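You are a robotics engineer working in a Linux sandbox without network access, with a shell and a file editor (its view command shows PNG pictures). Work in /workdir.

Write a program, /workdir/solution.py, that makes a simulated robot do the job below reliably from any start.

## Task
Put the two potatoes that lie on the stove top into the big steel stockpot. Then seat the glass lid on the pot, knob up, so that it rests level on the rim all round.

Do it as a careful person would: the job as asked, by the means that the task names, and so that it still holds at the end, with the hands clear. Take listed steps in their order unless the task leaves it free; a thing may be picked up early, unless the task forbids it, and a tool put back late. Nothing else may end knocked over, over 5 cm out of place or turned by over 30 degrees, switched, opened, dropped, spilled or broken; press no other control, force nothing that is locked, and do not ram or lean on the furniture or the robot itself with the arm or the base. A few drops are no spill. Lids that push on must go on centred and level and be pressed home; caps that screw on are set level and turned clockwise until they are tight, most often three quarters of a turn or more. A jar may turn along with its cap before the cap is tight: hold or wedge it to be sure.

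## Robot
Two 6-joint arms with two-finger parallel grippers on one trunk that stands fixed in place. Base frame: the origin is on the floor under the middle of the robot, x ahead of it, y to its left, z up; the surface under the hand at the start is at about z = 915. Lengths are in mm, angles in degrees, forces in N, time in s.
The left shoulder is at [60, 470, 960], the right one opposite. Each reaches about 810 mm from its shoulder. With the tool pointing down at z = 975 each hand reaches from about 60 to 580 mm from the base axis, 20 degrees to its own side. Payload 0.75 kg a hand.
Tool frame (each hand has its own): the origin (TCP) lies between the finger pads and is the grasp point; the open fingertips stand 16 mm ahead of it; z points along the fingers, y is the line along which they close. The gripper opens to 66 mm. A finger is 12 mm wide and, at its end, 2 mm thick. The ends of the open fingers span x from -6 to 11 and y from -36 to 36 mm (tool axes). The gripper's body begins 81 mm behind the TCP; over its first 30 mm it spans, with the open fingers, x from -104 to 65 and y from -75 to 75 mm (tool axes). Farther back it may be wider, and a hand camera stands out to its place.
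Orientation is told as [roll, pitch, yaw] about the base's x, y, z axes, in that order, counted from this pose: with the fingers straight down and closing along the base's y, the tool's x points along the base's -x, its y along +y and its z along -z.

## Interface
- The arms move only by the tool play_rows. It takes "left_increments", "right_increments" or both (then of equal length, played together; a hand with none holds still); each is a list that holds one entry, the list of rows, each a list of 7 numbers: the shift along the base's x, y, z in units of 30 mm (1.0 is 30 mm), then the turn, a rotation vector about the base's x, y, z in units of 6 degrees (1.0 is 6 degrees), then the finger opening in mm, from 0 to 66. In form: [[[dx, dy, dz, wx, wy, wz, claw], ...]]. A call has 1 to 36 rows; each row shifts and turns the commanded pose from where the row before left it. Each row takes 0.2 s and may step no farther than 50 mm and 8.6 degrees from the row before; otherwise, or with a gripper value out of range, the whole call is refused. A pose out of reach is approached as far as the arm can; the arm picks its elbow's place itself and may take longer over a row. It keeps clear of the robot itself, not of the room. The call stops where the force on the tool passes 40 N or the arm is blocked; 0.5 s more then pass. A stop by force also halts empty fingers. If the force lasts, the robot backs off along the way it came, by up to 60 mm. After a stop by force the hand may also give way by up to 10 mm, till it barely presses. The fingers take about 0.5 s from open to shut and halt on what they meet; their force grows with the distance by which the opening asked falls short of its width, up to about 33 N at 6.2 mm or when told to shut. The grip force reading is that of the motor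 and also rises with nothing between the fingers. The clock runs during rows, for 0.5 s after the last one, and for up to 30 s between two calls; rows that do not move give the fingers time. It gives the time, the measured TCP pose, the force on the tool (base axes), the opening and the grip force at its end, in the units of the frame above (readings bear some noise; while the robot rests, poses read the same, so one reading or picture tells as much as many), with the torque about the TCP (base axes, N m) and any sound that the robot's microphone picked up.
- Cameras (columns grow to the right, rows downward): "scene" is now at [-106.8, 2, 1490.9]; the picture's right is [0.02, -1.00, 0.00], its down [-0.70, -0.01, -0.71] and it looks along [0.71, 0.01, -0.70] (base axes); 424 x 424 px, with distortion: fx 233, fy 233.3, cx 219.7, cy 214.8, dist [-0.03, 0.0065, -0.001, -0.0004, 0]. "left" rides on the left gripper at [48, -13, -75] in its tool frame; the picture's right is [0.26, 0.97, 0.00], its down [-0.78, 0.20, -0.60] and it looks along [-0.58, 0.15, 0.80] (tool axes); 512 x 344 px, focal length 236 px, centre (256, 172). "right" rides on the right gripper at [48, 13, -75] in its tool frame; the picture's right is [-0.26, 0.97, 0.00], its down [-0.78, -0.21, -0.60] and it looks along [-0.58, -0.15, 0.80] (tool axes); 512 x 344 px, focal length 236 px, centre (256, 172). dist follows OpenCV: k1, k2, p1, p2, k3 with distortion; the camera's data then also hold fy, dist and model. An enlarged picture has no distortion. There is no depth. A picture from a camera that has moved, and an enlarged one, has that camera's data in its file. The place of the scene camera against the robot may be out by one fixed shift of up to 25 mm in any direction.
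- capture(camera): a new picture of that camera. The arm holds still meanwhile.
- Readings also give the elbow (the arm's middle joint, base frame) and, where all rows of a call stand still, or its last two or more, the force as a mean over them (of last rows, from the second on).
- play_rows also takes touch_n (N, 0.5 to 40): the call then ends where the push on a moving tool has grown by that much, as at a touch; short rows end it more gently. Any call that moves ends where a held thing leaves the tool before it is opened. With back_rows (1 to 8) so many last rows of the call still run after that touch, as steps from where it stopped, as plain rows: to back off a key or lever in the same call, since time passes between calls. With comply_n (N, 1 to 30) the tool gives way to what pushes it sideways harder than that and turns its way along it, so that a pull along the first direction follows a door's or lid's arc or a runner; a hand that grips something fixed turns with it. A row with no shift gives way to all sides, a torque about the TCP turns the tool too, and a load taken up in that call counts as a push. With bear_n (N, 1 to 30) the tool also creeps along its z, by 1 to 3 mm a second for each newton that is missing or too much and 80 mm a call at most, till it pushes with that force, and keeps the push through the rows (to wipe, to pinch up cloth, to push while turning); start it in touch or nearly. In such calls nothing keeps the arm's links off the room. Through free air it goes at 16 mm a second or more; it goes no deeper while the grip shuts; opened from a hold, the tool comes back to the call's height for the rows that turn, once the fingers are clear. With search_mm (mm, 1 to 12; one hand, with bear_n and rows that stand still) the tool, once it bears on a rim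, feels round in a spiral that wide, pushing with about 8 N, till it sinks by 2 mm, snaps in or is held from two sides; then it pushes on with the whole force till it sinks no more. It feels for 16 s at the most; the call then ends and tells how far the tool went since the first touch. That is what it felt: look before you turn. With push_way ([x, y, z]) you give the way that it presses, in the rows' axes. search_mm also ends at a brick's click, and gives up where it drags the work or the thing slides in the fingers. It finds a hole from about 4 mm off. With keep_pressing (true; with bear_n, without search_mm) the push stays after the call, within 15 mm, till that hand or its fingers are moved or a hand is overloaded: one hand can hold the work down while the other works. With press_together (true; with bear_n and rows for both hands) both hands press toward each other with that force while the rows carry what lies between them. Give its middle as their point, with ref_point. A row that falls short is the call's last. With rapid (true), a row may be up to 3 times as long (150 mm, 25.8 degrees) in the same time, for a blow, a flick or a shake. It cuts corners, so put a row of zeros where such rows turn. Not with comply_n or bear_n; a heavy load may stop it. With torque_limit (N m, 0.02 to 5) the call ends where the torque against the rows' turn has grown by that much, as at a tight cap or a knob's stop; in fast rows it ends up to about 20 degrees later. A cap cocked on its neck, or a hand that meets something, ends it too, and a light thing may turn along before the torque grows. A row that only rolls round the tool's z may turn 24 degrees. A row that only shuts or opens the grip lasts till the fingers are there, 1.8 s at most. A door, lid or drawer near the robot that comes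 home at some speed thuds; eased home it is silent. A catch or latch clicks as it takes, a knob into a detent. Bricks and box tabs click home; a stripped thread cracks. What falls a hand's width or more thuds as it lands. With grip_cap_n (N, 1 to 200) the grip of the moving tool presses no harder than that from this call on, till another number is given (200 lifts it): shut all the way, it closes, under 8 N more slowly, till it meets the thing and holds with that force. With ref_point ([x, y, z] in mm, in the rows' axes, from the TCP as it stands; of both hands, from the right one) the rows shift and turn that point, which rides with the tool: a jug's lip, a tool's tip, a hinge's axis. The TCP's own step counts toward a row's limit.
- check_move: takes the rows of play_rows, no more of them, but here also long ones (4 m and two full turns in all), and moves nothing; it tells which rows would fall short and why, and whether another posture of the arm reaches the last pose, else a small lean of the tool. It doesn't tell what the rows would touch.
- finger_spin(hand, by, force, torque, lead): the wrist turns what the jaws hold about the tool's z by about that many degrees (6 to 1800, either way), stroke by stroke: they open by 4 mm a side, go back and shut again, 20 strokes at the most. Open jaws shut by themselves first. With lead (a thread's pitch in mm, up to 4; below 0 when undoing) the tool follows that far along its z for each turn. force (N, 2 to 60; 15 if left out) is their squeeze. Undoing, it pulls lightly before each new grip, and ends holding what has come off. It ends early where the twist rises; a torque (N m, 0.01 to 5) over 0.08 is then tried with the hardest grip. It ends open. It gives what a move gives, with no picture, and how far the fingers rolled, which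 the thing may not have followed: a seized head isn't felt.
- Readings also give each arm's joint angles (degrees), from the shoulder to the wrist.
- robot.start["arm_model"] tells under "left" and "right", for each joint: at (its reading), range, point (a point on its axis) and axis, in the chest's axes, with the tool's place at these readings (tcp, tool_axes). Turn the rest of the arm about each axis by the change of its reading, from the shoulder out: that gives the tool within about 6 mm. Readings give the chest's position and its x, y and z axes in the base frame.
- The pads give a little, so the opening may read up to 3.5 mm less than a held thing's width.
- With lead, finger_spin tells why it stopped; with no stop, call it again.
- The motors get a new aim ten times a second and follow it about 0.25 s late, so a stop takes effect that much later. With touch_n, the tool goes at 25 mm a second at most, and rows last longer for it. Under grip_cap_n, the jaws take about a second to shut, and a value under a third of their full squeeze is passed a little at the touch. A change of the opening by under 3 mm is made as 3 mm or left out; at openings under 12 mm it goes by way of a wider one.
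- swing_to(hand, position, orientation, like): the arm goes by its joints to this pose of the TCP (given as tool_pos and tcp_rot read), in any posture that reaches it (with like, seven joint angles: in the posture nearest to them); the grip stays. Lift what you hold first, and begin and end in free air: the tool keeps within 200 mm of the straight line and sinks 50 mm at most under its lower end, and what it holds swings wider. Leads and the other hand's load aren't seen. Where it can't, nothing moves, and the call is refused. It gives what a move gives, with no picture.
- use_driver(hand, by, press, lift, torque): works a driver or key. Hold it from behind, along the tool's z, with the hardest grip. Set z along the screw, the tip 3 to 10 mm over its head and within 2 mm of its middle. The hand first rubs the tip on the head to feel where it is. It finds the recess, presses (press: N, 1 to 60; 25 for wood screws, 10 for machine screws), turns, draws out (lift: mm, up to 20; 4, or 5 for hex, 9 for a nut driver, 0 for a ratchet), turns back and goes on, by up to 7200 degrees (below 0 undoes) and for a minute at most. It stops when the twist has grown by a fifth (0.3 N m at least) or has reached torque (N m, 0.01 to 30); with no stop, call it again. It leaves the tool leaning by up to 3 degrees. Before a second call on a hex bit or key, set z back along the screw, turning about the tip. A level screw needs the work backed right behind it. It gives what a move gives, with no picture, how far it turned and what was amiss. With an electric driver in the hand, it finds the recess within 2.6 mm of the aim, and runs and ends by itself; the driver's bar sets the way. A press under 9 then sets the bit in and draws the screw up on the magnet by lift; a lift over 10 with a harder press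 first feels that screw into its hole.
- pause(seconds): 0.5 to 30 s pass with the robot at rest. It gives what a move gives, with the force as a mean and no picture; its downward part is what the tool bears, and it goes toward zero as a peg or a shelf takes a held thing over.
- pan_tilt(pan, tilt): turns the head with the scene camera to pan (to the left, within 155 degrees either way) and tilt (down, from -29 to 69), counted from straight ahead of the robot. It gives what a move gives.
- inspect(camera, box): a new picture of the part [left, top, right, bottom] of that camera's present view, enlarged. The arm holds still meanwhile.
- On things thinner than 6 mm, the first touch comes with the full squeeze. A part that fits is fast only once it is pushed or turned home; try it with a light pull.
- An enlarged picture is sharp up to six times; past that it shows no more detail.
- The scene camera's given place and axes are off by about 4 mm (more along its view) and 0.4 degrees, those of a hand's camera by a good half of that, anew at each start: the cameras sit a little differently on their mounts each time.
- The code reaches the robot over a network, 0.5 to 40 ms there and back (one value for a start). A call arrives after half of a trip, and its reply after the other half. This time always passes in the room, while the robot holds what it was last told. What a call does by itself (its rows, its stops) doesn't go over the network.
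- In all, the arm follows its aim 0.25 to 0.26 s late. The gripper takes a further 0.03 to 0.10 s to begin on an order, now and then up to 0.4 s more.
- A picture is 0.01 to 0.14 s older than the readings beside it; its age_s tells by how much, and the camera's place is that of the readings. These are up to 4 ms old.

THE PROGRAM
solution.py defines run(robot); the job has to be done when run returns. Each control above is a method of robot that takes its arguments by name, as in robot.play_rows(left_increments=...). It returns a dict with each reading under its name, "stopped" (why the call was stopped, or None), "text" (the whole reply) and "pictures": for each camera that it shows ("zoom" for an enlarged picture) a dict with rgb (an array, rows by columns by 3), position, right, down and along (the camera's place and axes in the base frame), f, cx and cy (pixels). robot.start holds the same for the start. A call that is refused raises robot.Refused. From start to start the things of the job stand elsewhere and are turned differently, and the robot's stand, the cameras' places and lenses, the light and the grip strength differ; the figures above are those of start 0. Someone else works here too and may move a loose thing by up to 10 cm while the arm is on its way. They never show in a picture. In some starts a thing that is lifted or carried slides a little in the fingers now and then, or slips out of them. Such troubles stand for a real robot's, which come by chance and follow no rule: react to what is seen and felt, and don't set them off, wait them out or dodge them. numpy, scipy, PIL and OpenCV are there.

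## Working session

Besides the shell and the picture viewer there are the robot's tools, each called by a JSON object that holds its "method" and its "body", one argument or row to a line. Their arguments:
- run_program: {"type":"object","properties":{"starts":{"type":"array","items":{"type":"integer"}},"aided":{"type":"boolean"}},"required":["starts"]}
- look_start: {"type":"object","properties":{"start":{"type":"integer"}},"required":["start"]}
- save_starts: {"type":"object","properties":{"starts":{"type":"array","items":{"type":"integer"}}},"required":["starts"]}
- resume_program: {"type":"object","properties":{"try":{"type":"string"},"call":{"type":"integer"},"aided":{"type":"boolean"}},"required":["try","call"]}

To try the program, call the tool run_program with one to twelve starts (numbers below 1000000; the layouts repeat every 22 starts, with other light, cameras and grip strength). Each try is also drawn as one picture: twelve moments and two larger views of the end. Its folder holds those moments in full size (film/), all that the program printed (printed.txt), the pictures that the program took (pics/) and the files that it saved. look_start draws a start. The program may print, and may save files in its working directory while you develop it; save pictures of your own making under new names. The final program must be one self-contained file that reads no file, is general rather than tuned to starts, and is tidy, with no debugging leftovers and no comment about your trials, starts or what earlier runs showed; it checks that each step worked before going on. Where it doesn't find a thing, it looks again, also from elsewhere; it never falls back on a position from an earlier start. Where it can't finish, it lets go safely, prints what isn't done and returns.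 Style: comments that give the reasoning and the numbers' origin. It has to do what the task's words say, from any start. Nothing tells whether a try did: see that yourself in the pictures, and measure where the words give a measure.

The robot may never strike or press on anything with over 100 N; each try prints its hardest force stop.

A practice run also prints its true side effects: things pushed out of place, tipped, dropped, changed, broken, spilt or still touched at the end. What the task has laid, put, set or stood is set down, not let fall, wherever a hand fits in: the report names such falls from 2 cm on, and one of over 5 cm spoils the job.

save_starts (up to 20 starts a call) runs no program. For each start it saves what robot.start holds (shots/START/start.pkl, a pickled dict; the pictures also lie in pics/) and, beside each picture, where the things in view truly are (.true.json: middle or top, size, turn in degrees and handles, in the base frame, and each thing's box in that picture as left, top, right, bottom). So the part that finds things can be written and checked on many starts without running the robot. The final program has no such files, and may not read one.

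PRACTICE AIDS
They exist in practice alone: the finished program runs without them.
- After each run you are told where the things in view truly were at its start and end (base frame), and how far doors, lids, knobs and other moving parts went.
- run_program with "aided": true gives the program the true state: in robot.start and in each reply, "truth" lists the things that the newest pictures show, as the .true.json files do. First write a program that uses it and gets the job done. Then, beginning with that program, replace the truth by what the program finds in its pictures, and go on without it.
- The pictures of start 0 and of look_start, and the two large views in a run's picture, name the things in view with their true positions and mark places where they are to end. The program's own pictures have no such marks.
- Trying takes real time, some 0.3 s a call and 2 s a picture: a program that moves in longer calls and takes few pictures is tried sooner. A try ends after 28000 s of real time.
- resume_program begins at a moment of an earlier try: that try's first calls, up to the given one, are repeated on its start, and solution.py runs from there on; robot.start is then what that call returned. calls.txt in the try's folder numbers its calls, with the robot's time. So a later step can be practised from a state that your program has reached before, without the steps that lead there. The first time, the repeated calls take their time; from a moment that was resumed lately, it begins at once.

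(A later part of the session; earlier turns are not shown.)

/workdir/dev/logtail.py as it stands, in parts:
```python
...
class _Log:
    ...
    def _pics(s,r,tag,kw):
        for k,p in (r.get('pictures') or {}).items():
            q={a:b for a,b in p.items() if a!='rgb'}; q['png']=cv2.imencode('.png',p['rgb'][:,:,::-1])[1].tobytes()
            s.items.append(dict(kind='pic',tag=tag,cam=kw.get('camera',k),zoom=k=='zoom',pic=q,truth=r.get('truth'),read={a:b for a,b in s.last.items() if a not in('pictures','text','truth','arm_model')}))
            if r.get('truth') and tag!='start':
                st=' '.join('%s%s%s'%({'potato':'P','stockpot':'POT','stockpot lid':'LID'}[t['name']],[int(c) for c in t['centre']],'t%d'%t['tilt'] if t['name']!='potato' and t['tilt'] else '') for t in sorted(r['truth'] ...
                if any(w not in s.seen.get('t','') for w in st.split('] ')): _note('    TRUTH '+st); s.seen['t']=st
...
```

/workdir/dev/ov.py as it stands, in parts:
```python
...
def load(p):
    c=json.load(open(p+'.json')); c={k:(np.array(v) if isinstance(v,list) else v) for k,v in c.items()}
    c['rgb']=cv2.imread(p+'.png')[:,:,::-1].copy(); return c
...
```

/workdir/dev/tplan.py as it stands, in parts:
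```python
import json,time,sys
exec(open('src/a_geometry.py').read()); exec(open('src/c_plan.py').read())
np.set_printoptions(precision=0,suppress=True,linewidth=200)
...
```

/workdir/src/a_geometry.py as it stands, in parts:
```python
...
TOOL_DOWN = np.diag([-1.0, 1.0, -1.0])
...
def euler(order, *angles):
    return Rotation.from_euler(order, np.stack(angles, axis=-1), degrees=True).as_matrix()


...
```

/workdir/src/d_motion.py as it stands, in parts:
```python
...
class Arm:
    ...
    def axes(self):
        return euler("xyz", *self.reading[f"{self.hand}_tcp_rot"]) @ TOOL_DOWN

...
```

```bash
cd /workdir; grep -n "" runs/016_start2008/trace.txt | sed -n '/> find_lid/,$p' | cut -c1-220 | head -130; grep -n "" runs/016_start2008/calls.txt | sed -n 120,135p | cut -c1-400
```

```text
106: 109  116.8 > find_lid ()
107: 110  116.8  fit_level = ([ 578.3  -35.2 1040. ], 0.24)
108: 110  116.8  fit_level = ([ 577.   -40.7 1083. ], 0.23)
109: 110  116.8  fit_level = ([ 574.9  -36.4 1040. ], 0.29)
110: 110  116.8  fit_lid = None
111: 112  116.8  fit_level = ([573.9 263.9 915. ], 0.65)
112: 112  116.8  fit_level = ([574.1 264.5 958. ], 0.71)
113: 112  116.8  fit_level = ([573.4 263.8 915. ], 0.97)
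114: 112  116.8  fit_lid = [573.9 263.9 915. ]
115: 112  116.8 find_lid = [573.9 263.9 915. ]
116: 112  116.8 > find_pot ()
117: 114  116.8  fit_pot = (Pot([ 575.3  -30.3 1040.5] 90), 0.82)
118: 114  116.8  fit_level = ([ 575.7  -30.3 1040. ], 0.77)
119: 114  116.8 plan_lid = None
120: 114  116.8 plan_lid = (62.00, 52.00)
121: 114  116.8 > take_lid (, left, [573.9 263.9 915. ], 52.00)
122: 115  121.3  reach l [ 510.2  289.4 1110.    52.    -0.    -0. ] -> True off [ 0.2 -0.6 -4.3] op 65.9
123: 116  123.4  reach l [ 510.2  289.4 1011.6   52.    -0.    -0. ] -> True off [0.7 0.2 1.2] op 65.9
124: 117  123.4  fit_level = ([573.4 263.8 915. ], 0.82)
125: 118  123.4  fit_knob = ([567.7 259.2 953. ], 1.03)
126: 121  126.4  reach l [537.1 271.9 978.8  52.   -0.    0. ] -> True off [-1.2  0.1 -0.2] op 65.9
127: 122  126.4  fit_knob = ([568.6 257.3 953.8], 1.05)
128: 123  127.9  reach l [567.1 257.9 955.   52.    0.    0. ] -> True off [-0.3  0.7 -1.6] op 65.9
129: 124  127.9  fit_knob = ([567.8 256.7 954.7], 0.94)
130: 125  129.3  grip True 39.6
131: 125  129.3  align (, [-5.6 -7.  39.7])= None
132: 125  129.3 take_lid = True
133: 125  129.3 > set_lid (, left, 52.00, 915.00)
134: 127  131.2  reach l [567.7 258.6 973.1  52.    0.    0. ] -> True off [-0.5  0.7 -0.1] op 39.6
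135: 128  131.9  reach l [567.7 258.6 973.1  52.    0.    0. ] -> True off [-1.2  0.7  0.7] op 39.6
136: 129  134.0  [stopped] stopped in row 6 (left hand): the held thing left the tool; the comman
137: 129  134.0  SLIPPED in reach
138: 129  134.0  SLIPPED in set_lid
139: 130  135.3 release = None
140: 131  136.4 reach l [ 565.8  259.  1130.    54.    -0.5   -0.7] -> True off [-1.  -1.1 12.2] op 65.9
141: 132  140.3 reach l [ 250.  430. 1170.    0.    0.    0.] -> True off [ 5.4 -1.2  8.1] op 65.9
142: 132  140.3 > find_lid ()
143: 133  140.3      TRUTH P[599, 34, 944] P[635, -29, 941] POT[570, -29, 978] LID[577, 277, 940]
144: 133  140.3  fit_level = ([ 661.4 -102.9 1040. ], 0.24)
145: 133  140.3  fit_level = ([ 658.3 -100.3 1083. ], 0.14)
146: 133  140.3  fit_level = ([ 665.5 -105.9 1040. ], 0.30)
147: 133  140.3  fit_lid = None
148: 135  140.3  fit_level = ([574.4 268.3 915. ], 0.66)
149: 135  140.3  fit_level = ([574.6 268.8 958. ], 0.71)
150: 135  140.3  fit_level = ([574.1 268.1 915. ], 1.00)
151: 135  140.3  fit_lid = [574.4 268.3 915. ]
152: 135  140.3 find_lid = [574.4 268.3 915. ]
153: 135  140.3 > find_pot ()
154: 137  140.3  fit_pot = (Pot([ 569.5  -37.3 1040.6] 90), 0.81)
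155: 137  140.3  fit_level = ([ 570.1  -37.3 1040. ], 0.77)
156: 137  140.3 plan_lid = None
157: 137  140.3 plan_lid = (63.72, 52.00)
158: 137  140.3 > take_lid (, left, [574.4 268.3 915. ], 52.00)
159: 138  144.9  reach l [ 510.5  293.3 1110.    52.    -0.    -0. ] -> True off [ -7.2   3.2 -10.2] op 65.9
160: 142  149.2  reach l [ 510.5  293.3 1011.6   52.    -0.    -0. ] -> True off [-0.3  0.8 -0.8] op 65.9
161: 143  149.2  fit_level = ([574.2 268.  915. ], 0.79)
162: 144  149.2  fit_knob = ([576.7 269.3 952.1], 1.08)
163: 148  153.3  reach l [545.9 281.3 977.9  52.   -0.   -0. ] -> False off [-1.3  2.1  2.8] op 65.9
164: 149  153.3  fit_knob = ([575.4 268.3 954.1], 1.05)
165: 151  155.5  reach l [573.9 268.9 955.3  52.   -0.   -0. ] -> True off [ 0.1 -0.7  0.2] op 65.9
166: 152  155.5  fit_knob = ([574.8 267.6 955.4], 0.89)
167: 153  156.9  grip True 40.0
168: 153  156.9  align (, [ 0.6 -0.4 40.4])= None
169: 153  156.9 take_lid = True
170: 153  156.9 > set_lid (, left, 52.00, 915.00)
171: 155  158.9  reach l [574.6 267.5 975.7  52.    0.    0. ] -> True off [-0.4  1.4 -2. ] op 40.0
172: 156  159.6  reach l [574.6 267.5 975.7  52.    0.    0. ] -> True off [-0.1 -1.4  0.4] op 40.0
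173: 157  161.9  reach l [ 574.5  266.1 1110.7   52.     0.     0. ] -> True off [ 0.8 -0.7  1.6] op 39.2
174: 159  166.9  reach l [ 528.1    4.6 1110.7   52.     0.     0. ] -> True off [ 1.2 -0.7 -4. ] op 38.5
175: 159  166.9  > follow_pot ()
176: 160  166.9       TRUTH P[599, 34, 944] P[635, -29, 941] POT[570, -29, 978] LID[528, 9, 1093]t5
177: 160  166.9   fit_level = ([ 570.7  -37.7 1040. ], 0.62)
178: 160  166.9  follow_pot = True
179: 161  168.1  reach l [ 528.1    4.6 1089.7   52.     0.     0. ] -> True off [-1.9  0.6  0.7] op 38.5
180: 164  171.1  lower l [ 528.1    4.6 1071.7   52.     0.     0. ] -> True off [-0.2 -0.7  6.7] op 38.1
181: 165  171.1      TRUTH P[599, 34, 944] P[635, -29, 941] POT[570, -29, 978] LID[526, 10, 1065]
182: 165  171.1  fit_level = ([ 526.4    1.1 1040. ], 0.58)
183: 166  172.2  release = None
184: 169  176.0  reach l [ 488.3   43.  1123.1   52.     0.    -0. ] -> True off [-1.   2.1  1.3] op 65.9
185: 170  180.9 reach l [ 250.  430. 1170.    0.    0.    0.] -> True off [ 3.2 -1.   3.7] op 65.9
186: 170  180.9 > find_lid ()
187: 171  180.9  fit_level = ([ 525.9    1.1 1040. ], 0.72)
188: 171  180.9  fit_level = ([ 525.7    0.9 1083. ], 1.01)
189: 171  180.9  fit_level = ([ 524.8    1.1 1040. ], 0.74)
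190: 171  180.9  fit_lid = [ 525.9    1.1 1040. ]
191: 172  180.9  fit_level = ([ 525.9    0.9 1040. ], 0.79)
192: 172  180.9 find_lid = [ 525.9    0.9 1040. ]
193: 172  180.9 > follow_pot ()
194: 173  180.9  fit_level = ([ 570.7  -37.7 1040. ], 0.64)
195: 173  180.9 follow_pot = True
196: 173  180.9 plan_lid = (1.16, 58.00)
197: 173  180.9 plan_lid = (36.53, 60.00)
198: 173  180.9 > take_lid (, right, [ 525.9    0.9 1040. ], 58.00)
199: 174  186.0  reach r [ 474.   -51.5 1129.1   58.    -0.    -0. ] -> True off [ 1.5 -1.  -1.8] op 65.9
200: 176  187.6  reach r [ 474.   -51.5 1129.1   58.    -0.    -0. ] -> True off [ 0.2 -0.4 -0.2] op 65.9
201: 177  187.6  fit_level = ([ 525.2    1.1 1040. ], 0.64)
202: 178  187.6  fit_knob = ([ 522.4   14.9 1092.9], 0.74)
203: 180  190.1  reach r [ 497.8  -10.9 1115.2   58.    -0.    -0. ] -> True off [-0.1  0.2  0.2] op 65.9
204: 181  190.1  fit_knob = ([ 521.7   13.3 1092. ], 0.92)
205: 182  191.6  reach r [ 520.5   12.1 1093.1   58.    -0.    -0. ] -> True off [ 1.5 -0.5 -0.2] op 65.9
206: 183  191.6  fit_knob = ([ 520.5   13.3 1091. ], 0.81)
207: 184  193.0  grip True 41.1
208: 184  193.0  align (, [-4.7 12.3 51. ])= None
209: 184  193.0 take_lid = True
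210: 184  193.0 > set_lid (, right, 58.00, 1040.00)
211: 185  194.0  reach r [ 522.    11.9 1122.9   58.     0.     0. ] -> True off [ 4.  -0.5 -6.8] op 41.1
212: 188  196.9  reach r [ 566.   -25.4 1122.9   58.     0.     0. ] -> True off [1.3 0.5 6.2] op 41.1
213: 188  196.9  > follow_pot ()
214: 189  196.9       TRUTH P[599, 34, 944] P[635, -29, 941] POT[570, -29, 978] LID[573, -28, 1101]t1
215: 189  196.9   fit_level = ([ 565.9  -25.4 1040. ], 0.90)
216: 189  196.9  follow_pot = True
217: 195  202.2  reach r [ 566.   -25.4 1101.9   58.     0.     0. ] -> False off [-0.   0.   2.4] op 41.1
218: 198  205.2  lower r [ 566.   -25.4 1083.9   58.     0.     0. ] -> True off [-0.4 -0.7 10. ] op 41.1
219: 199  205.2      TRUTH P[599, 34, 944] P[635, -29, 941] POT[570, -29, 978] LID[571, -30, 1065]
220: 199  205.2  fit_level = ([ 567.6  -26.2 1040. ], 0.52)
221: 200  206.3  release = None
222: 203  210.2  reach r [ 521.4  -65.  1134.8   58.     0.     0. ] -> True off [ 0.4 -0.5  6.9] op 65.9
223: 204  214.9 reach r [ 250. -400. 1170.    0.    0.    0.] -> True off [4.3 7.4 3.9] op 65.9
224: 204  214.9 > find_lid ()
225: 205  214.9  fit_level = ([ 567.5  -26.4 1040. ], 0.69)
226: 205  214.9  fit_level = ([ 567.2  -26.2 1083. ], 1.02)
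227: 205  214.9  fit_level = ([ 566.4  -26.6 1040. ], 0.76)
228: 205  214.9  fit_lid = [ 567.5  -26.4 1040. ]
229: 206  214.9  fit_level = ([ 567.4  -26.1 1040. ], 0.73)
230: 206  214.9 find_lid = [ 567.4  -26.1 1040. ]
231: 206  214.9 > follow_pot ()
232: 207  214.9  fit_level = ([ 566.   -25.3 1040. ], 0.92)
233: 207  214.9 follow_pot = True
120:120 127.9 s play_rows
121:121 127.9 s capture
122:122 129.3 s play_rows
123:123 130.2 s play_rows
124:124 131.2 s play_rows
125:125 131.9 s play_rows
126:126 134.0 s play_rows
127:127 135.3 s play_rows
128:128 136.4 s play_rows
129:129 140.3 s play_rows
130:130 140.3 s inspect
131:131 140.5 s inspect
132:132 140.7 s inspect
133:133 140.8 s inspect
134:134 140.9 s inspect
135:135 144.9 s play_rows
```

View /workdir/runs/016_start2008/film.png

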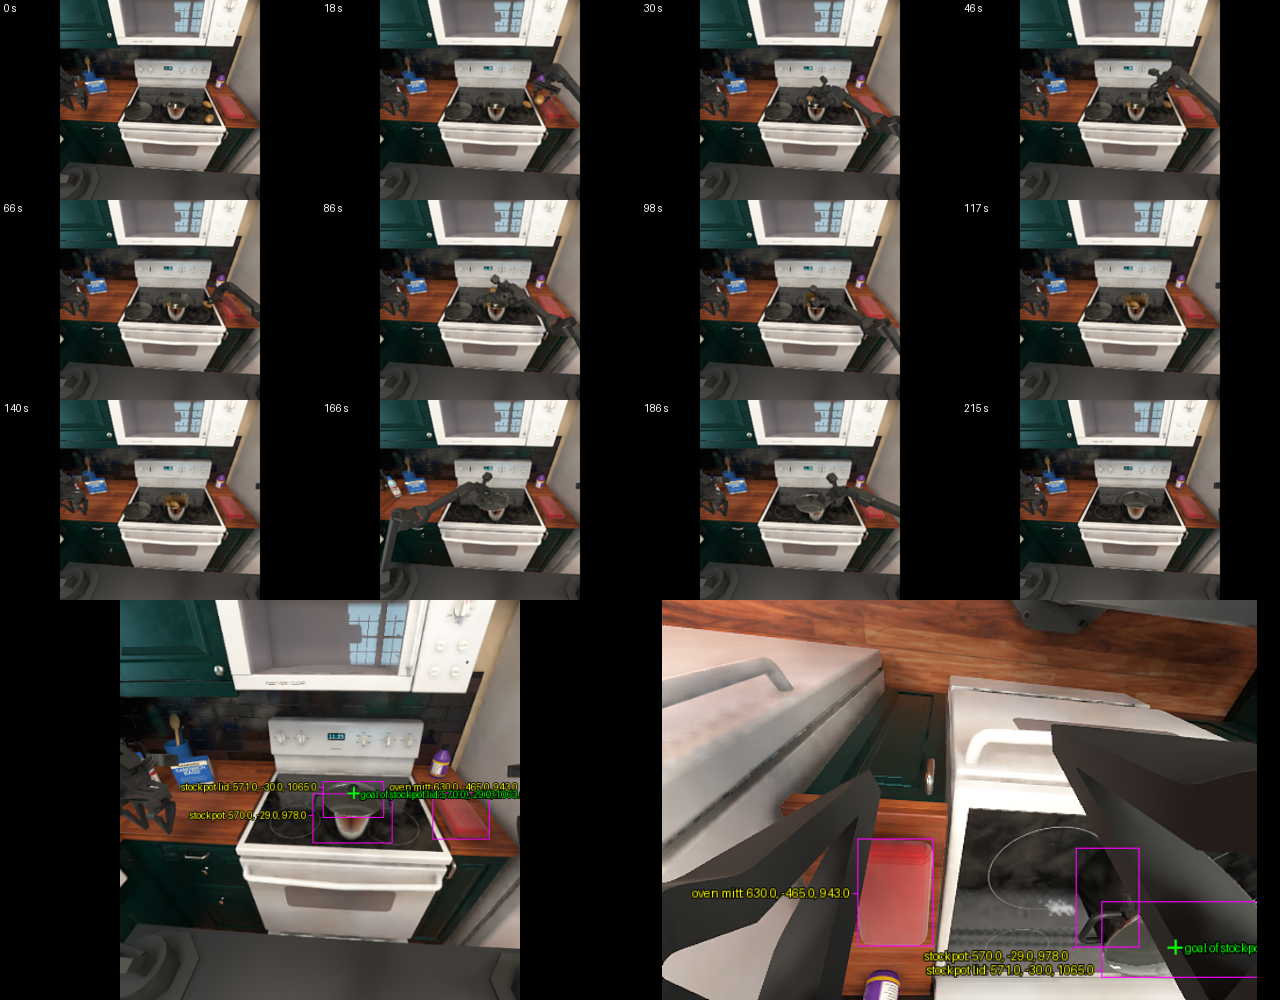

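```bash
cd /workdir; cat dev/rl.py; python - <<'E'
import pickle,numpy as np
it=pickle.load(open('runs/016_start2008/log.pkl','rb'))
for i in (126,127,128):
    x=it[i]; print(i,x['kind'],x['read']['time'],x['read']['left_tool_pos'],x['read']['left_opening'],x['read']['stopped'])
    if 'kw' in x: print(np.round(np.array(x['kw']['left_increments'][0])[:,2]*30,1))
E
for s in 1010 2019; do echo == $s; grep -B12 -A6 "take_lid = False" runs/016_start$s/trace.txt | cut -c1-170; done
```

```text
import pickle,sys,glob,cv2,numpy as np
def loadlog(d):
    L=pickle.load(open(d+'/log.pkl','rb'))
    for it in L:
        if it['kind']=='pic':
            p=it['pic']; p['rgb']=cv2.imdecode(np.frombuffer(p.pop('png'),np.uint8),1)[:,:,::-1].copy()
    return L
126 play_rows 131.2 [567.2, 259.3, 973.0] 39.6 None
[8.5 7. ]
127 play_rows 131.9 [566.5, 259.3, 973.8] 39.6 None
[-5.8]
128 play_rows 134.0 [565.8, 259.4, 1071.9] 0.0 stopped in row 6 (left hand): the held thing left the tool; the commanded pose is now the measured one
[11.8 11.7 17.9 21.9 23.3 21.9 17.8 11.6  3.5]
== 1010
  78   88.8 find_lid = [394.  215.3 915. ]
  78   88.8 > find_pot ()
  80   88.8  fit_pot = (Pot([ 369.   -82.3 1039.4] 90), 0.77)
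  80   88.8  fit_level = ([ 368.4  -82.3 1040. ], 0.64)
  80   88.8 plan_lid = None
  80   88.8 plan_lid = (2.25, 46.00)
  80   88.8 > take_lid (, left, [394.  215.3 915. ], 46.00)
  81   94.1  reach l [ 344.2  253.2 1110.    46.    -0.    -0. ] -> True off [-0.6  1.5 -1. ] op 66.0
  82   96.3  reach l [ 344.2  253.2 1018.4   46.    -0.    -0. ] -> True off [-0.8 -0.2  1.4] op 66.0
  83   96.3      TRUTH P[427, -86, 944] P[365, -38, 941] POT[367, -80, 978] LID[441, 184, 940]
  83   96.3  fit_level = ([400.6 218.6 915. ], 0.15)
  84   97.1  reach l [ 344.2  253.2 1018.4   46.    -0.    -0. ] -> True off [-0.9  0.4 -1. ] op 66.0
  84   97.1 take_lid = False
  85   98.9 reach l [ 343.3  253.6 1130.    46.1    0.1    0.2] -> True off [ 0.2  0.9 -1.6] op 66.0
  86  103.2 reach l [ 250.  430. 1170.    0.    0.    0.] -> True off [-0.5  0.9  2.2] op 66.0
  86  103.2 > find_lid ()
  87  103.2      TRUTH P[427, -86, 944] P[365, -38, 941] POT[367, -80, 978] LID[465, 166, 940]
  87  103.2  fit_level = ([ 290.2 -107.4 1040. ], 0.29)
  87  103.2  fit_level = ([ 287.3 -108.3 1083. ], 0.33)
== 2019
  80   88.2 find_lid = [453.5 245.4 915. ]
  80   88.2 > find_pot ()
  82   88.2  fit_pot = (Pot([ 387.5   -8.5 1040.8] 176), 0.79)
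  82   88.2  fit_level = ([ 388.3   -8.7 1040. ], 0.66)
  82   88.2 plan_lid = None
  82   88.2 plan_lid = (0.72, 36.00)
  82   88.2 > take_lid (, left, [453.5 245.4 915. ], 36.00)
  83   92.4  reach l [ 409.1  270.8 1110.    36.    -0.    -0. ] -> True off [-1.7  0.2 -0.1] op 66.0
  84   94.3  reach l [ 409.1  270.8 1028.4   36.    -0.    -0. ] -> True off [ 0.   1.  -0.4] op 66.0
  85   94.3      TRUTH P[447, -1, 944] P[378, 44, 944] POT[391, -10, 978] LID[390, 253, 940]
  85   94.3  fit_level = ([461.5 247.6 915. ], 0.12)
  86   95.1  reach l [ 409.1  270.8 1028.4   36.    -0.    -0. ] -> True off [-1.9  2.1 -3.1] op 66.0
  86   95.1 take_lid = False
  87   96.7 reach l [ 407.2  272.9 1130.    35.4   -0.1   -0. ] -> True off [-0.7  0.5 -1.9] op 66.0
  88  100.0 reach l [ 250.  430. 1170.    0.    0.    0.] -> True off [ 2.3 -1.8  0.7] op 66.0
  88  100.0 > find_lid ()
  89  100.0      TRUTH P[447, -1, 944] P[378, 44, 944] POT[391, -10, 978] LID[370, 257, 940]
  89  100.0  fit_level = ([ 392.4   -7.5 1040. ], 0.28)
  89  100.0  fit_level = ([ 387.2   -5.2 1083. ], 0.06)
```

```bash
cd /workdir; sed -n '/> find_lid/,$p' runs/016_start2013/trace.txt | grep -v "fit_level = .*1083" | cut -c1-170 | sed -n 20,130p
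```

```text
  99  110.8  reach l [455.  220.4 990.2  48.   -0.   -0. ] -> True off [-0.2 -0.6  1.4] op 66.1
 100  110.8  fit_knob = ([481.7 204.6 961.9], 1.03)
 101  112.3  reach l [480.5 205.4 963.2  48.    0.    0. ] -> True off [-0.9  0.6 -0.4] op 66.1
 102  112.3  fit_knob = ([481.6 206.  962.1], 0.90)
 103  113.8  grip True 39.9
 103  113.8  align (, [ 2.5  9.6 47.1])= None
 103  113.8 take_lid = True
 103  113.8 > set_lid (, left, 48.00, 915.00)
 105  115.6  reach l [481.  205.7 983.2  48.    0.    0. ] -> True off [-1.4 -0.1 -0.8] op 39.9
 106  117.0  reach l [477.1 245.5 983.2  48.    0.    0. ] -> True off [-1.1  0.6  0.5] op 39.9
 107  119.3  reach l [ 476.   246.1 1118.2   48.     0.     0. ] -> True off [ 0.9  4.7 -1.2] op 39.9
 109  124.2  reach l [ 487.3  -12.5 1118.2   48.     0.     0. ] -> True off [-0.2 -0.5  0.3] op 39.9
 109  124.2  > follow_pot ()
 110  124.2       TRUTH P[504, 21, 944] P[557, -30, 942] POT[500, -37, 978] LID[488, -13, 1096]t1
 110  124.2   fit_level = ([ 504.5  -32.  1040. ], 0.81)
 110  124.2  follow_pot = True
 113  126.9  reach l [ 487.3  -12.5 1097.2   48.     0.     0. ] -> True off [0.6 1.5 0.9] op 39.9
 116  130.1  lower l [ 487.3  -12.5 1079.2   48.     0.     0. ] -> True off [-0.4  2.1  8.9] op 39.9
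 117  130.1      TRUTH P[504, 21, 944] P[556, -30, 941] POT[500, -37, 978] LID[488, -11, 1065]
 117  130.1  fit_level = ([ 492.1   -6.3 1040. ], 0.63)
 118  131.3  release = None
 120  134.4  reach l [ 452.4   28.3 1135.6   48.    -0.     0. ] -> True off [-0.8  4.   6.2] op 65.8
 121  139.3 reach l [ 250.  430. 1170.    0.    0.    0.] -> True off [ 1.8  1.1 -3.2] op 65.8
 121  139.3 > find_lid ()
 122  139.3  fit_level = ([ 491.6   -6.3 1040. ], 0.75)
 122  139.3  fit_level = ([ 490.8   -6.5 1040. ], 0.80)
 122  139.3  fit_lid = [ 491.6   -6.3 1040. ]
 123  139.3  fit_level = ([ 491.9   -6.2 1040. ], 0.78)
 123  139.3 find_lid = [ 491.9   -6.2 1040. ]
 123  139.3 > follow_pot ()
 124  139.3  fit_level = ([ 504.5  -32.  1040. ], 0.72)
 124  139.3 follow_pot = True
 124  139.3 plan_lid = (0.92, 46.00)
 124  139.3 plan_lid = (1.20, 60.00)
 124  139.3 > take_lid (, right, [ 491.9   -6.2 1040. ], 46.00)
 125  144.1  reach r [ 449.2  -52.  1143.4   46.     0.     0. ] -> True off [-1.1  1.5 -4. ] op 66.1
 127  145.6  reach r [ 449.2  -52.  1143.4   46.     0.     0. ] -> True off [-0.7 -0.  -0. ] op 66.1
 128  145.6  fit_level = ([ 491.4   -6.3 1040. ], 0.69)
 129  145.6  fit_knob = ([ 487.9  -15.7 1077.7], 0.84)
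 133  149.4  reach r [ 467.2  -37.6 1106.9   46.    -0.    -0. ] -> False off [-0.3  0.6 -3.1] op 66.1
 134  149.4  fit_knob = ([ 491.1  -13.6 1076.8], 0.95)
 136  151.7  reach r [ 490.1  -14.6 1078.2   46.    -0.     0. ] -> True off [1.1 0.3 1.1] op 66.1
 137  151.7  fit_knob = ([ 490.8  -13.7 1078.8], 0.89)
 138  153.2  grip True 39.9
 138  153.2  align (, [-0.6 -7.4 38.8])= None
 138  153.2 take_lid = True
 138  153.2 > set_lid (, right, 46.00, 1040.00)
 140  154.9  reach r [ 490.9  -13.8 1109.2   46.     0.     0. ] -> True off [0.9 0.1 0.8] op 39.9
 142  156.6  reach r [ 503.9  -39.4 1109.2   46.     0.     0. ] -> True off [-0.2 -1.9  0.8] op 39.9
 142  156.6  > follow_pot ()
 143  156.6       TRUTH P[504, 21, 944] P[556, -30, 941] POT[500, -37, 978] LID[501, -39, 1096]t1
 143  156.6   fit_level = ([ 503.9  -39.2 1040. ], 0.87)
 143  156.6  follow_pot = True
 148  160.9  reach r [ 503.9  -39.4 1088.2   46.     0.     0. ] -> True off [-1.1 -0.7  0.6] op 39.9
 151  163.9  lower r [ 503.9  -39.4 1070.2   46.     0.     0. ] -> True off [2.  2.5 8.5] op 39.5
 152  163.9      TRUTH P[504, 21, 944] P[556, -30, 941] POT[500, -37, 978] LID[503, -35, 1065]
 152  163.9  fit_level = ([ 507.3  -37.6 1040. ], 0.52)
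 153  164.9  > follow_pot ()
 154  164.9       TRUTH P[504, 21, 944] P[556, -30, 941] POT[500, -37, 978] LID[504, -35, 1068]t2
 154  164.9   fit_level = ([ 503.9  -39.2 1040. ], 0.88)
 154  164.9  follow_pot = True
 158  168.0  reach r [ 502.5  -38.5 1087.7   46.     0.     0. ] -> True off [0.1 0.2 0.7] op 39.5
 161  171.0  lower r [ 502.5  -38.5 1069.7   46.     0.     0. ] -> True off [ 0.5 -0.1 15. ] op 39.5
 162  171.0      TRUTH P[504, 21, 944] P[556, -30, 941] POT[500, -37, 978] LID[500, -37, 1071]
 162  171.0  fit_level = ([ 511.4  -38.5 1040. ], 0.51)
 163  172.0  > follow_pot ()
 164  172.0       TRUTH P[504, 21, 944] P[556, -30, 941] POT[500, -37, 978] LID[500, -34, 1079]t1
 164  172.0   fit_level = ([ 503.9  -39.2 1040. ], 0.85)
 164  172.0  follow_pot = True
 170  176.7  reach r [ 495.5  -39.3 1093.7   46.     0.     0. ] -> False off [ 0.5 -1.5  3.6] op 39.5
 174  180.5  lower r [ 495.5  -39.3 1075.7   46.     0.     0. ] -> True off [-0.5 -1.1  3.1] op 39.5
 175  180.5      TRUTH P[504, 21, 944] P[556, -30, 941] POT[500, -37, 978] LID[492, -39, 1065]
 175  180.5  fit_level = ([ 496.3  -41.1 1040. ], 0.53)
 176  181.5  > follow_pot ()
 177  181.5       TRUTH P[504, 21, 944] P[556, -30, 941] POT[500, -37, 978] LID[493, -41, 1076]t3
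 177  181.5   fit_level = ([ 503.9  -39.2 1040. ], 0.87)
 177  181.5  follow_pot = True
 180  183.8  reach r [ 502.6  -38.5 1087.8   46.     0.     0. ] -> True off [ 0.1  0.3 -0.6] op 38.8
 183  186.7  lower r [ 502.6  -38.5 1069.8   46.     0.     0. ] -> True off [-1.3  0.1  9.1] op 38.8
 184  186.7      TRUTH P[504, 21, 944] P[556, -30, 941] POT[500, -37, 978] LID[497, -38, 1066]
 184  186.7  fit_level = ([ 502.2  -40.1 1040. ], 0.54)
 185  188.3  release = None
 187  191.5  reach r [ 465.2  -73.4 1127.7   46.     0.    -0. ] -> True off [-2.4 -3.1  4.4] op 65.8
 188  195.6 reach r [ 250. -400. 1170.    0.    0.    0.] -> True off [3.3 2.5 0.5] op 65.8
 188  195.6 > find_lid ()
 189  195.6      TRUTH P[504, 21, 944] P[556, -30, 941] POT[500, -37, 978] LID[497, -38, 1065]
 189  195.6  fit_level = ([ 501.3  -40.  1040. ], 0.72)
 189  195.6  fit_level = ([ 498.5  -38.8 1040. ], 0.72)
 189  195.6  fit_lid = [ 501.3  -40.  1040. ]
 190  195.6  fit_level = ([ 500.8  -40.1 1040. ], 0.72)
 190  195.6 find_lid = [ 500.8  -40.1 1040. ]
 190  195.6 > follow_pot ()
 191  195.6  fit_level = ([ 504.1  -39.2 1040. ], 0.89)
 191  195.6 follow_pot = True
 191  195.6 plan_lid = (0.88, 44.00)
 191  195.6 plan_lid = (1.20, 60.00)
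 191  195.6 > take_lid (, right, [ 500.8  -40.1 1040. ], 44.00)
 192  200.0  reach r [ 457.5  -82.3 1145.6   44.     0.    -0. ] -> True off [-1.   1.7  1.2] op 65.8
 196  203.2  reach r [ 457.5  -82.3 1145.6   44.     0.    -0. ] -> False off [-1.  -1.   4.4] op 65.8
 197  203.2  fit_level = ([ 499.9  -40.8 1040. ], 0.61)
 198  203.2  fit_knob = ([ 497.1  -42.1 1077.1], 0.86)
 202  207.2  reach r [ 476.2  -62.6 1107.3   44.     0.     0. ] -> True off [-0.1 -0.   0.5] op 65.8
 203  207.2  fit_knob = ([ 499.3  -40.3 1076.9], 1.00)
 205  209.5  reach r [ 498.3  -41.3 1078.3   44.    -0.     0. ] -> True off [-0.3  0.1  1.3] op 65.8
 206  209.5  fit_knob = ([ 499.8  -40.4 1079.1], 0.89)
 207  211.0  grip True 40.6
 207  211.0  align (, [-0.1  0.4 39.1])= None
 207  211.0 take_lid = True
 207  211.0 > set_lid (, right, 44.00, 1040.00)
 207  211.0  > follow_pot ()
 208  211.0       TRUTH P[504, 21, 944] P[556, -30, 941] POT[500, -37, 978] LID[496, -38, 1065]
```

```bash
cd /workdir; cat > dev/slide.py <<'E'
import sys,pickle,numpy as np
sys.path.insert(0,'.')
src=open('src/a_geometry.py').read(); exec(src)
np.set_printoptions(precision=0,suppress=True,linewidth=200)
for d in sys.argv[1:]:
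    try: L=pickle.load(open(d+'/log.pkl','rb'))
    except Exception as e: continue
    out=[]; last={}
    for it in L:
        if it['kind']!='pic' or not it['truth']: continue
        r=it['read']
        for h in('left','right'):
            p=np.array(r[h+'_tool_pos']); A=euler('xyz',*r[h+'_tcp_rot'])@TOOL_DOWN; op=r[h+'_opening']
            for t in it['truth']:
                if t['name'] not in('potato','stockpot lid'): continue
                c=np.array(t['centre'],float)
                if np.linalg.norm(c-p)>45: continue
                loc=(c-p)@A
                if op>64: last[h]=loc
                elif op>30 and h in last:
                    out.append('%s%s%s%s'%(t['name'][0],h[0],np.round(A@(loc-last[h])).astype(int),'t%d'%t['tilt'] if t['name']!='potato' and t['tilt']>2 else '')); 
    print(d[5:],' '.join(out).replace('  ',' '))
E
python dev/slide.py runs/01[3-6]* | cut -c1-260
```

```text
013_start10 pr[-1 -2 2] pr[-1 0 3] sl[-3 -6 -1] sl[-4 -3 -2] sr[ 2 -4 0] sr[ 1 -4 0] sr[ 1 -4 -1] sr[ 1 -4 0] sr[ 1 -4 -1] sr[ 1 -4 0]
013_start11 pr[0 4 5] pr[4 0 4] pr[0 1 4] pr[ 4 -1 5] sl[2 2 0] sl[1 1 0] sr[ 0 0 -1] sr[ 0 0 -1] sr[ 0 0 -1] sr[0 0 0] sr[-1 0 -1] sr[ 0 1 -1] sr[-1 1 0] sr[-1 0 -1] sr[-1 0 0] sr[-1 1 0]
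013_start2 pr[ 4 -5 4] pr[ 4 -5 4] pr[2 1 8] sl[-2 1 2] sl[-3 4 2] sr[0 0 1] sr[-1 -1 1]
013_start3 pr[ 0 1 -4] pr[ 1 2 -5] pr[ 0 1 -4] sl[ 8 5 -2] sl[ 5 4 -2] sr[ 1 -1 0] sr[ 0 -1 -1] sr[ 0 -1 -1] sr[ 0 -1 -1] sr[ 0 -1 0] sr[ 1 0 -1] sr[ 0 0 -1] sr[ 0 -1 -1]
013_start4 pr[-1 -1 -1] pr[ 0 -1 -3] sl[-1 -4 1] sl[-1 -4 1] sr[1 0 1] sr[ 1 -1 1] sr[ 1 -1 1] sr[ 1 -1 1]
013_start5 pr[ 5 -5 2] pr[ 2 -9 -1] sl[ 6 6 -2]t5 sl[ 6 4 -1]t5 sl[ 7 5 -1]t4 sl[6 5 0] sl[5 5 0] sl[5 5 0] sl[6 5 1] sl[6 5 0] sr[ 1 -1 0] sr[ 1 -2 1] sr[ 1 -1 1] sr[ 1 -1 0]
013_start6 pr[ 4 -3 -4] pr[ 2 -4 -7] sl[-5 -3 0] sl[-4 -3 0] sr[ 1 -1 0] sr[ 1 -1 0] sr[ 1 -2 0] sr[ 1 -2 0]
013_start7 pr[ -1  1 -10] pr[-1 5 -3] sl[-2 -2 -2] sl[-3 -2 -1] sr[ 2 -1 1] sr[ 2 -1 0]
013_start8 pr[-2 2 4] pr[1 2 0] sl[-3 -4 1] sl[-4 -3 1] sr[ 1 -2 0] sr[ 1 -2 0] sr[ 1 -1 0] sr[ 1 -2 0] sr[ 1 -2 0]
013_start9 pr[ 2 -2 -2] pr[ 1 -6 -4] sl[ 2 -1 -2] sl[ 2 0 -1] sr[-1 1 -1] sr[-1 1 -1]
014_start12 pr[-4 5 -4] pr[-6 7 5] sl[ 0 -1 0] sl[-1 -1 0] sr[ 1 -1 0] sr[ 0 -1 0]
014_start13 pr[ -6  9 -12] pr[-5 14 12] sl[2 1 1] sl[2 2 0] sr[-2 1 0] sr[-3 3 0] sr[-4 2 0] sr[-4 4 0]
014_start14 pr[ 2 -3 1] pr[ 0 -4 -5] sl[-5 -5 0] sl[-4 -3 0] sr[ 0 -2 -1] sr[ 1 -2 0]
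014_start15 pr[-10  6  2] pr[3 9 1] sl[-4 -3 0] sl[-4 -2 1] sl[-4 -2 1] sl[-3 -2 0] sl[-3 -3 0] sl[-3 -3 0] sl[-4 -2 0] sl[-4 -3 0] sl[-4 -2 0]
014_start16 pr[ 1 -6 -11] pr[ 5 -4 -2] sl[-1 2 1]t3 sl[-2 3 1] sr[0 2 1] sr[-1 1 1] sr[-1 1 1] sr[-1 1 1]
014_start17 pr[ 4 -4 2] pr[ 0 1 -4] sl[3 2 1] sl[3 2 1] sl[2 3 1] sl[3 3 1]
014_start18 pr[-1 -5 -2] pr[-1 2 8] sl[ 2 5 -2] sl[ 1 6 -1] sl[ 1 5 -1] sl[ 1 5 -1] sl[ 1 5 -1] sl[ 1 6 -1]
014_start19 pr[-5 7 3] pr[-1 5 -1] sl[3 2 1] sl[2 1 1] sr[ 3 -3 0] sr[ 2 -3 1] sr[ 2 -3 0] sr[ 2 -3 1] sr[ 2 -3 1] sr[ 2 -3 1]
014_start20 pr[1 2 3] pr[ 3 -2 -5] sl[1 0 0] sl[0 1 0] sl[0 1 0] sl[1 2 0]
014_start21 pr[ 3 -5 -7] pr[-1 -5 -4] sl[2 1 1] sl[2 2 1]
015_start1001 pr[1 4 6] pr[-1 -1 3] sl[0 1 1]t3 sl[0 1 1] sr[-2 -1 0] sr[-2 -1 0] sr[-2 -1 0] sr[-2 -1 0]
015_start1002 pr[-7 9 3] pr[-3 3 -2] sl[ 0 -1 0] sl[0 0 1] sr[ 2 -3 1] sr[ 0 -2 1] sr[ 1 -2 1] sr[ 1 -2 1]
015_start1003 pr[ -9 10 -10] pr[-3 13 9] sl[-1 -4 -2] sl[-1 -3 -2] sr[ 1 -2 -1] sr[ 0 -1 -1] sr[ 1 -2 -1] sr[-1 0 -1]
015_start1004 pr[ 2 -1 4] pr[ 3 -2 -2] sl[-7 -6 1] sl[-6 -5 1] sr[ 1 -1 -2] sr[ 0 -2 -1] sr[ 0 -1 -1] sr[ 0 -1 -1] sr[ 0 -1 -1] sr[ 1 -2 -1]
015_start1005 pr[-11 10  3] pr[1 9 2] sl[-6 -8 0] sl[-6 -6 2] sl[-6 -7 1] sl[-7 -7 2]
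015_start1006 pr[ 2 -7 -11] pr[ 3 -4 -1] sl[ 3 3 -1] sl[ 3 2 -1] sr[0 0 0] sr[0 0 0] sr[ 0 -1 0] sr[0 0 0]
015_start1007 pr[4 1 1] pr[-4 0 -6] sl[4 4 1]t3 sl[4 5 2] sl[4 5 2] sl[4 5 2]
015_start1008 pr[ 1 -3 -8] pr[2 0 5] sl[ 0 3 -2]t4 sl[-1 5 -1] sl[ 0 5 -1]t3 sl[ 0 6 -1] sl[0 6 0] sl[ 0 6 -1]
015_start1009 pr[-5 6 4] pr[-1 6 -2] sl[-1 4 2]t5 sl[-2 6 2] sr[0 0 1] sr[-2 -1 0] sr[-2 0 1] sr[-2 0 1]
015_start1010 pr[1 0 4] pr[ 5 -4 -5] sl[0 0 1] sl[-1 0 1] sl[-1 0 1] sl[-1 0 1] sl[-1 1 0] sl[-1 1 0] sl[-1 0 0]
015_start1011 pr[ 3 -8 -5] pr[ 3 -5 -3] sl[-2 -2 1] sl[-1 -1 1] sl[-1 -1 1] sl[-2 -1 2]
015_start1012 pr[-1 -4 0] pr[-2 -1 0] sl[-1 -2 1] sl[-1 -2 0] sl[-2 -2 1] sl[-1 -2 1]
016_start1010 pr[1 1 3] pr[ 6 -3 -4] sl[0 2 1] sl[0 2 1] sl[0 3 1] sl[0 2 1]
016_start2003 pr[-1 0 -7] pr[ 4 -5 -7] sl[1 1 1] sl[1 0 1] sr[ 1 0 -2] sr[ 0 0 -2]
016_start2005 pr[ 4 -2 -2] pr[ 0 1 -7] sl[ 7 5 -2] sl[ 5 4 -2] sl[ 6 5 -2] sl[ 5 4 -3] sr[ 2 -3 0] sr[ 1 -2 0] sr[ 2 -3 0] sr[ 1 -2 0]
016_start2007 pr[ 8 -10  2] pr[ 5 -3 0] sl[3 4 0]t3 sl[2 4 1] sr[ 2 -1 -1] sr[ 2 -1 -1]
016_start2008 pr[ 3 -3 -3] pr[ 5 -6 -4] sl[-7 -2 2]t5 sl[-8 0 2] sr[ 2 -2 0] sr[ 1 -2 -1]
016_start2011 pr[ 4 -3 -2] pr[ 3 -5 -2] sl[ 1 0 -2] sl[ 0 0 -2] sr[0 0 0] sr[0 0 1]
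016_start2013 pr[0 3 5] pr[-1 0 4] sl[1 3 0] sl[1 3 0] sr[ 0 -1 0] sr[ 0 -2 1] sr[ 1 -2 0] sr[ 0 -2 1] sr[ 0 -1 1] sr[ 0 -2 0] sr[ 0 -2 1]t3 sr[-1 -3 1] sr[-1 0 -1] sr[ 0 0 -1] sr[-1 0 0] sr[ 0 0 -1]
016_start2017 pr[-11 10  4] pr[ 1 10 2] sl[-3 -4 1] sl[-4 -4 1] sl[-4 -4 0] sl[-4 -4 1] sl[-3 -4 0] sl[-4 -4 1] sl[-3 -4 1] sl[-4 -3 -4] sl[-5 -3 -4] sl[-5 -3 -3]
016_start2019 pr[3 3 0] pr[-5 -2 -4] sl[4 1 1] sl[3 2 1]
016_start2020 pr[-2 -1 -4] pr[-1 -2 5] sl[ 2 3 -2] sl[ 1 3 -2] sl[ 2 3 -2] sl[ 1 3 -2]
016_start2022 pr[0 3 3] pr[ 4 -4 -3] sl[3 2 0] sl[ 2 3 -1] sl[ 3 2 -1] sl[ 2 2 -1]
016_start2023 pr[ 3 -7 -6] pr[ 0 -5 -5] sl[-1 -1 1] sl[-1 0 1] sl[-1 0 1] sl[-2 0 1]
```

```bash
cd /workdir; cat dev/moves.py; python dev/moves.py runs/016_start2013 160-187 | cut -c1-230
```

```text
import sys; sys.path.insert(0,'dev')
from rl import *
exec(open('src/a_geometry.py').read())
np.set_printoptions(precision=1,suppress=True,linewidth=200)
L=pickle.load(open(sys.argv[1]+'/log.pkl','rb')); rng=[tuple(map(float,a.split('-'))) for a in sys.argv[2:]]
for it in L:
    if it['kind']!='play_rows': continue
    r=it['read']; t=r['time']
    if not any(a<=t<=b for a,b in rng): continue
    h=[k for k in it['kw'] if 'incr' in k][0].split('_')[0]; rows=np.array(it['kw'][h+'_increments'][0])
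    p=pose_of(h,np.array(r[h+'_tool_pos']),Rotation.from_euler('xyz',r[h+'_tcp_rot'],degrees=True).as_matrix()@TOOL_DOWN)
    F=np.array(r[h+'_ft_force'])
    print(t,h[0],len(rows),rows[:,:3].sum(0)*30,'->',p,'span %.0f'%span_of(h,p),'|F| %.0f'%np.linalg.norm(F),'Fz',F[2],'q',r[h+'_joint angles'][1:4:2],'op',r[h+'_opening'],'STOP' if r['stopped'] else '')
160.0 r 1 [  5.8   6.3 -39.7] -> [ 500.9  -39.1 1080.2   45.2    0.2    0.2] span 542 |F| 6 Fz 4.6 q [23.7, 64.4] op 39.9 
160.9 r 2 [-5.  -5.9 46.1] -> [ 502.8  -40.1 1088.8   45.9   -0.1    0.1] span 544 |F| 14 Fz -13.8 q [23.5, 63.4] op 39.9 
162.2 r 4 [  7.5   6.5 -54. ] -> [ 505.2  -37.9 1079.    47.5   -0.     0.2] span 537 |F| 16 Fz 10.7 q [23.2, 66.4] op 39.9 
163.2 r 2 [-0.7 -0.  -7.1] -> [ 505.7  -37.6 1078.9   47.8   -0.     0.2] span 536 |F| 15 Fz 11.7 q [23.2, 66.6] op 39.5 
163.9 r 1 [-0.4 -0.7 33.5] -> [ 505.9  -36.9 1078.7   48.1   -0.2    0. ] span 536 |F| 19 Fz 2.6 q [23.2, 66.8] op 39.5 
164.9 r 2 [ 3.3  2.8 -8.7] -> [ 506.5  -36.6 1082.3   45.9   -0.4   -0.1] span 545 |F| 30 Fz -13.5 q [24.6, 62.8] op 39.5 
165.8 r 1 [-11.5  -8.8  33. ] -> [ 500.2  -39.5 1091.6   46.2    0.3   -0.1] span 543 |F| 28 Fz 1.9 q [23.0, 63.8] op 39.5 
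166.5 r 1 [  8.6   7.4 -25.7] -> [ 501.5  -38.7 1093.3   47.1    0.1   -0.1] span 542 |F| 7 Fz 4.8 q [22.9, 64.1] op 39.5 
167.2 r 1 [ 1.7  0.3 -4.8] -> [ 503.5  -38.6 1084.7   46.    -0.5   -0.3] span 543 |F| 29 Fz -14.5 q [23.8, 63.7] op 39.5 
168.0 r 1 [-6.4 -7.3 35.2] -> [ 502.6  -38.3 1088.4   46.1   -0.3   -0.4] span 544 |F| 13 Fz -11.7 q [23.7, 63.2] op 39.5 
169.3 r 4 [  0.   -1.6 -23.9] -> [ 501.9  -40.  1079.    46.6    0.2    0.4] span 537 |F| 29 Fz 5.1 q [23.0, 66.4] op 39.5 
170.2 r 2 [  5.2   5.3 -38.5] -> [ 503.4  -39.1 1079.    47.2    0.2    0.4] span 536 |F| 8 Fz 8.1 q [22.9, 66.8] op 39.5 
171.0 r 1 [-3.2 -0.3 33.6] -> [ 503.   -38.6 1084.7   47.1    0.5    0.8] span 539 |F| 22 Fz -12.8 q [23.0, 65.5] op 39.5 
172.0 r 2 [-0.1  6.   0.7] -> [ 503.1  -36.2 1092.5   46.1    0.7    0.5] span 548 |F| 31 Fz -14.2 q [24.2, 61.7] op 39.5 
173.0 r 2 [-14.3  -9.2  28.1] -> [ 493.7  -37.9 1097.4   45.7   -0.3   -0.3] span 545 |F| 31 Fz 5.0 q [22.6, 63.0] op 39.5 
173.8 r 1 [ 3.9 -4.2 -3.6] -> [ 495.6  -41.2 1093.3   46.2    0.2    0.5] span 540 |F| 30 Fz 3.6 q [22.0, 64.9] op 39.5 
174.5 r 1 [  3.7   8.8 -22.2] -> [ 493.6  -40.2 1095.7   46.    -0.1   -0.2] span 541 |F| 29 Fz -13.8 q [22.0, 64.4] op 39.5 
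175.2 r 1 [ 2.9  0.5 -2.2] -> [ 495.3  -38.1 1092.8   45.8   -0.1   -0.2] span 543 |F| 29 Fz -13.9 q [22.7, 63.8] op 39.5 
176.0 r 1 [-5.7 -7.8 26.1] -> [ 496.7  -38.7 1091.3   46.2    0.1   -0.2] span 541 |F| 31 Fz 4.9 q [22.5, 64.6] op 39.5 
176.7 r 1 [-0.4 -1.   9.2] -> [ 496.   -40.8 1097.3   46.6    0.1   -0.1] span 541 |F| 14 Fz -8.9 q [21.9, 64.6] op 39.5 
178.0 r 4 [  4.3   6.5 -54.7] -> [ 496.2  -41.6 1080.7   46.2    0.2    0. ] span 534 |F| 6 Fz 4.6 q [21.9, 67.5] op 39.5 
178.8 r 1 [-1.6  2.8 -6. ] -> [ 496.4  -40.8 1079.1   46.5   -0.4   -0.2] span 533 |F| 18 Fz -3.7 q [22.0, 67.9] op 39.5 
179.5 r 1 [-2.6 -0.6 -5.5] -> [ 495.3  -39.8 1079.    46.4    0.2    0.3] span 533 |F| 10 Fz 7.9 q [22.0, 67.9] op 39.5 
180.5 r 1 [ 2.7 -4.2 30.7] -> [ 495.   -40.4 1078.8   46.1    0.2    0.3] span 534 |F| 8 Fz -8.3 q [22.0, 67.7] op 39.5 
181.5 r 2 [-3.2 -4.4 27.7] -> [ 496.3  -42.2 1089.3   46.1   -0.2    0.2] span 538 |F| 14 Fz -14.0 q [21.9, 65.8] op 38.8 
182.3 r 1 [ 12.7   7.  -28.8] -> [ 502.7  -40.  1091.7   46.2    0.    -0.2] span 545 |F| 29 Fz -13.7 q [23.4, 63.1] op 38.8 
183.0 r 1 [-1.9  1.3 -7.9] -> [ 502.9  -40.  1089.1   46.    -0.    -0.1] span 544 |F| 6 Fz 4.5 q [23.5, 63.4] op 38.8 
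183.8 r 1 [ 0.4  0.4 -0.1] -> [ 502.7  -38.2 1087.2   46.1    0.1    0.1] span 544 |F| 3 Fz 2.6 q [23.6, 63.6] op 38.8 
184.9 r 3 [-4.7 -4.8 11.8] -> [ 501.5  -39.6 1078.5   46.6    0.1    0.3] span 536 |F| 29 Fz 5.2 q [22.9, 66.7] op 38.8 
185.8 r 2 [  5.5   4.  -33.3] -> [ 503.2  -39.1 1078.4   47.3   -0.2   -0.1] span 535 |F| 9 Fz 7.9 q [22.8, 67.2] op 38.8 
186.7 r 1 [-2.6 -1.6 27.9] -> [ 501.3  -38.4 1078.9   47.1   -0.5   -0.3] span 535 |F| 20 Fz -13.8 q [22.8, 66.9] op 38.8 
```

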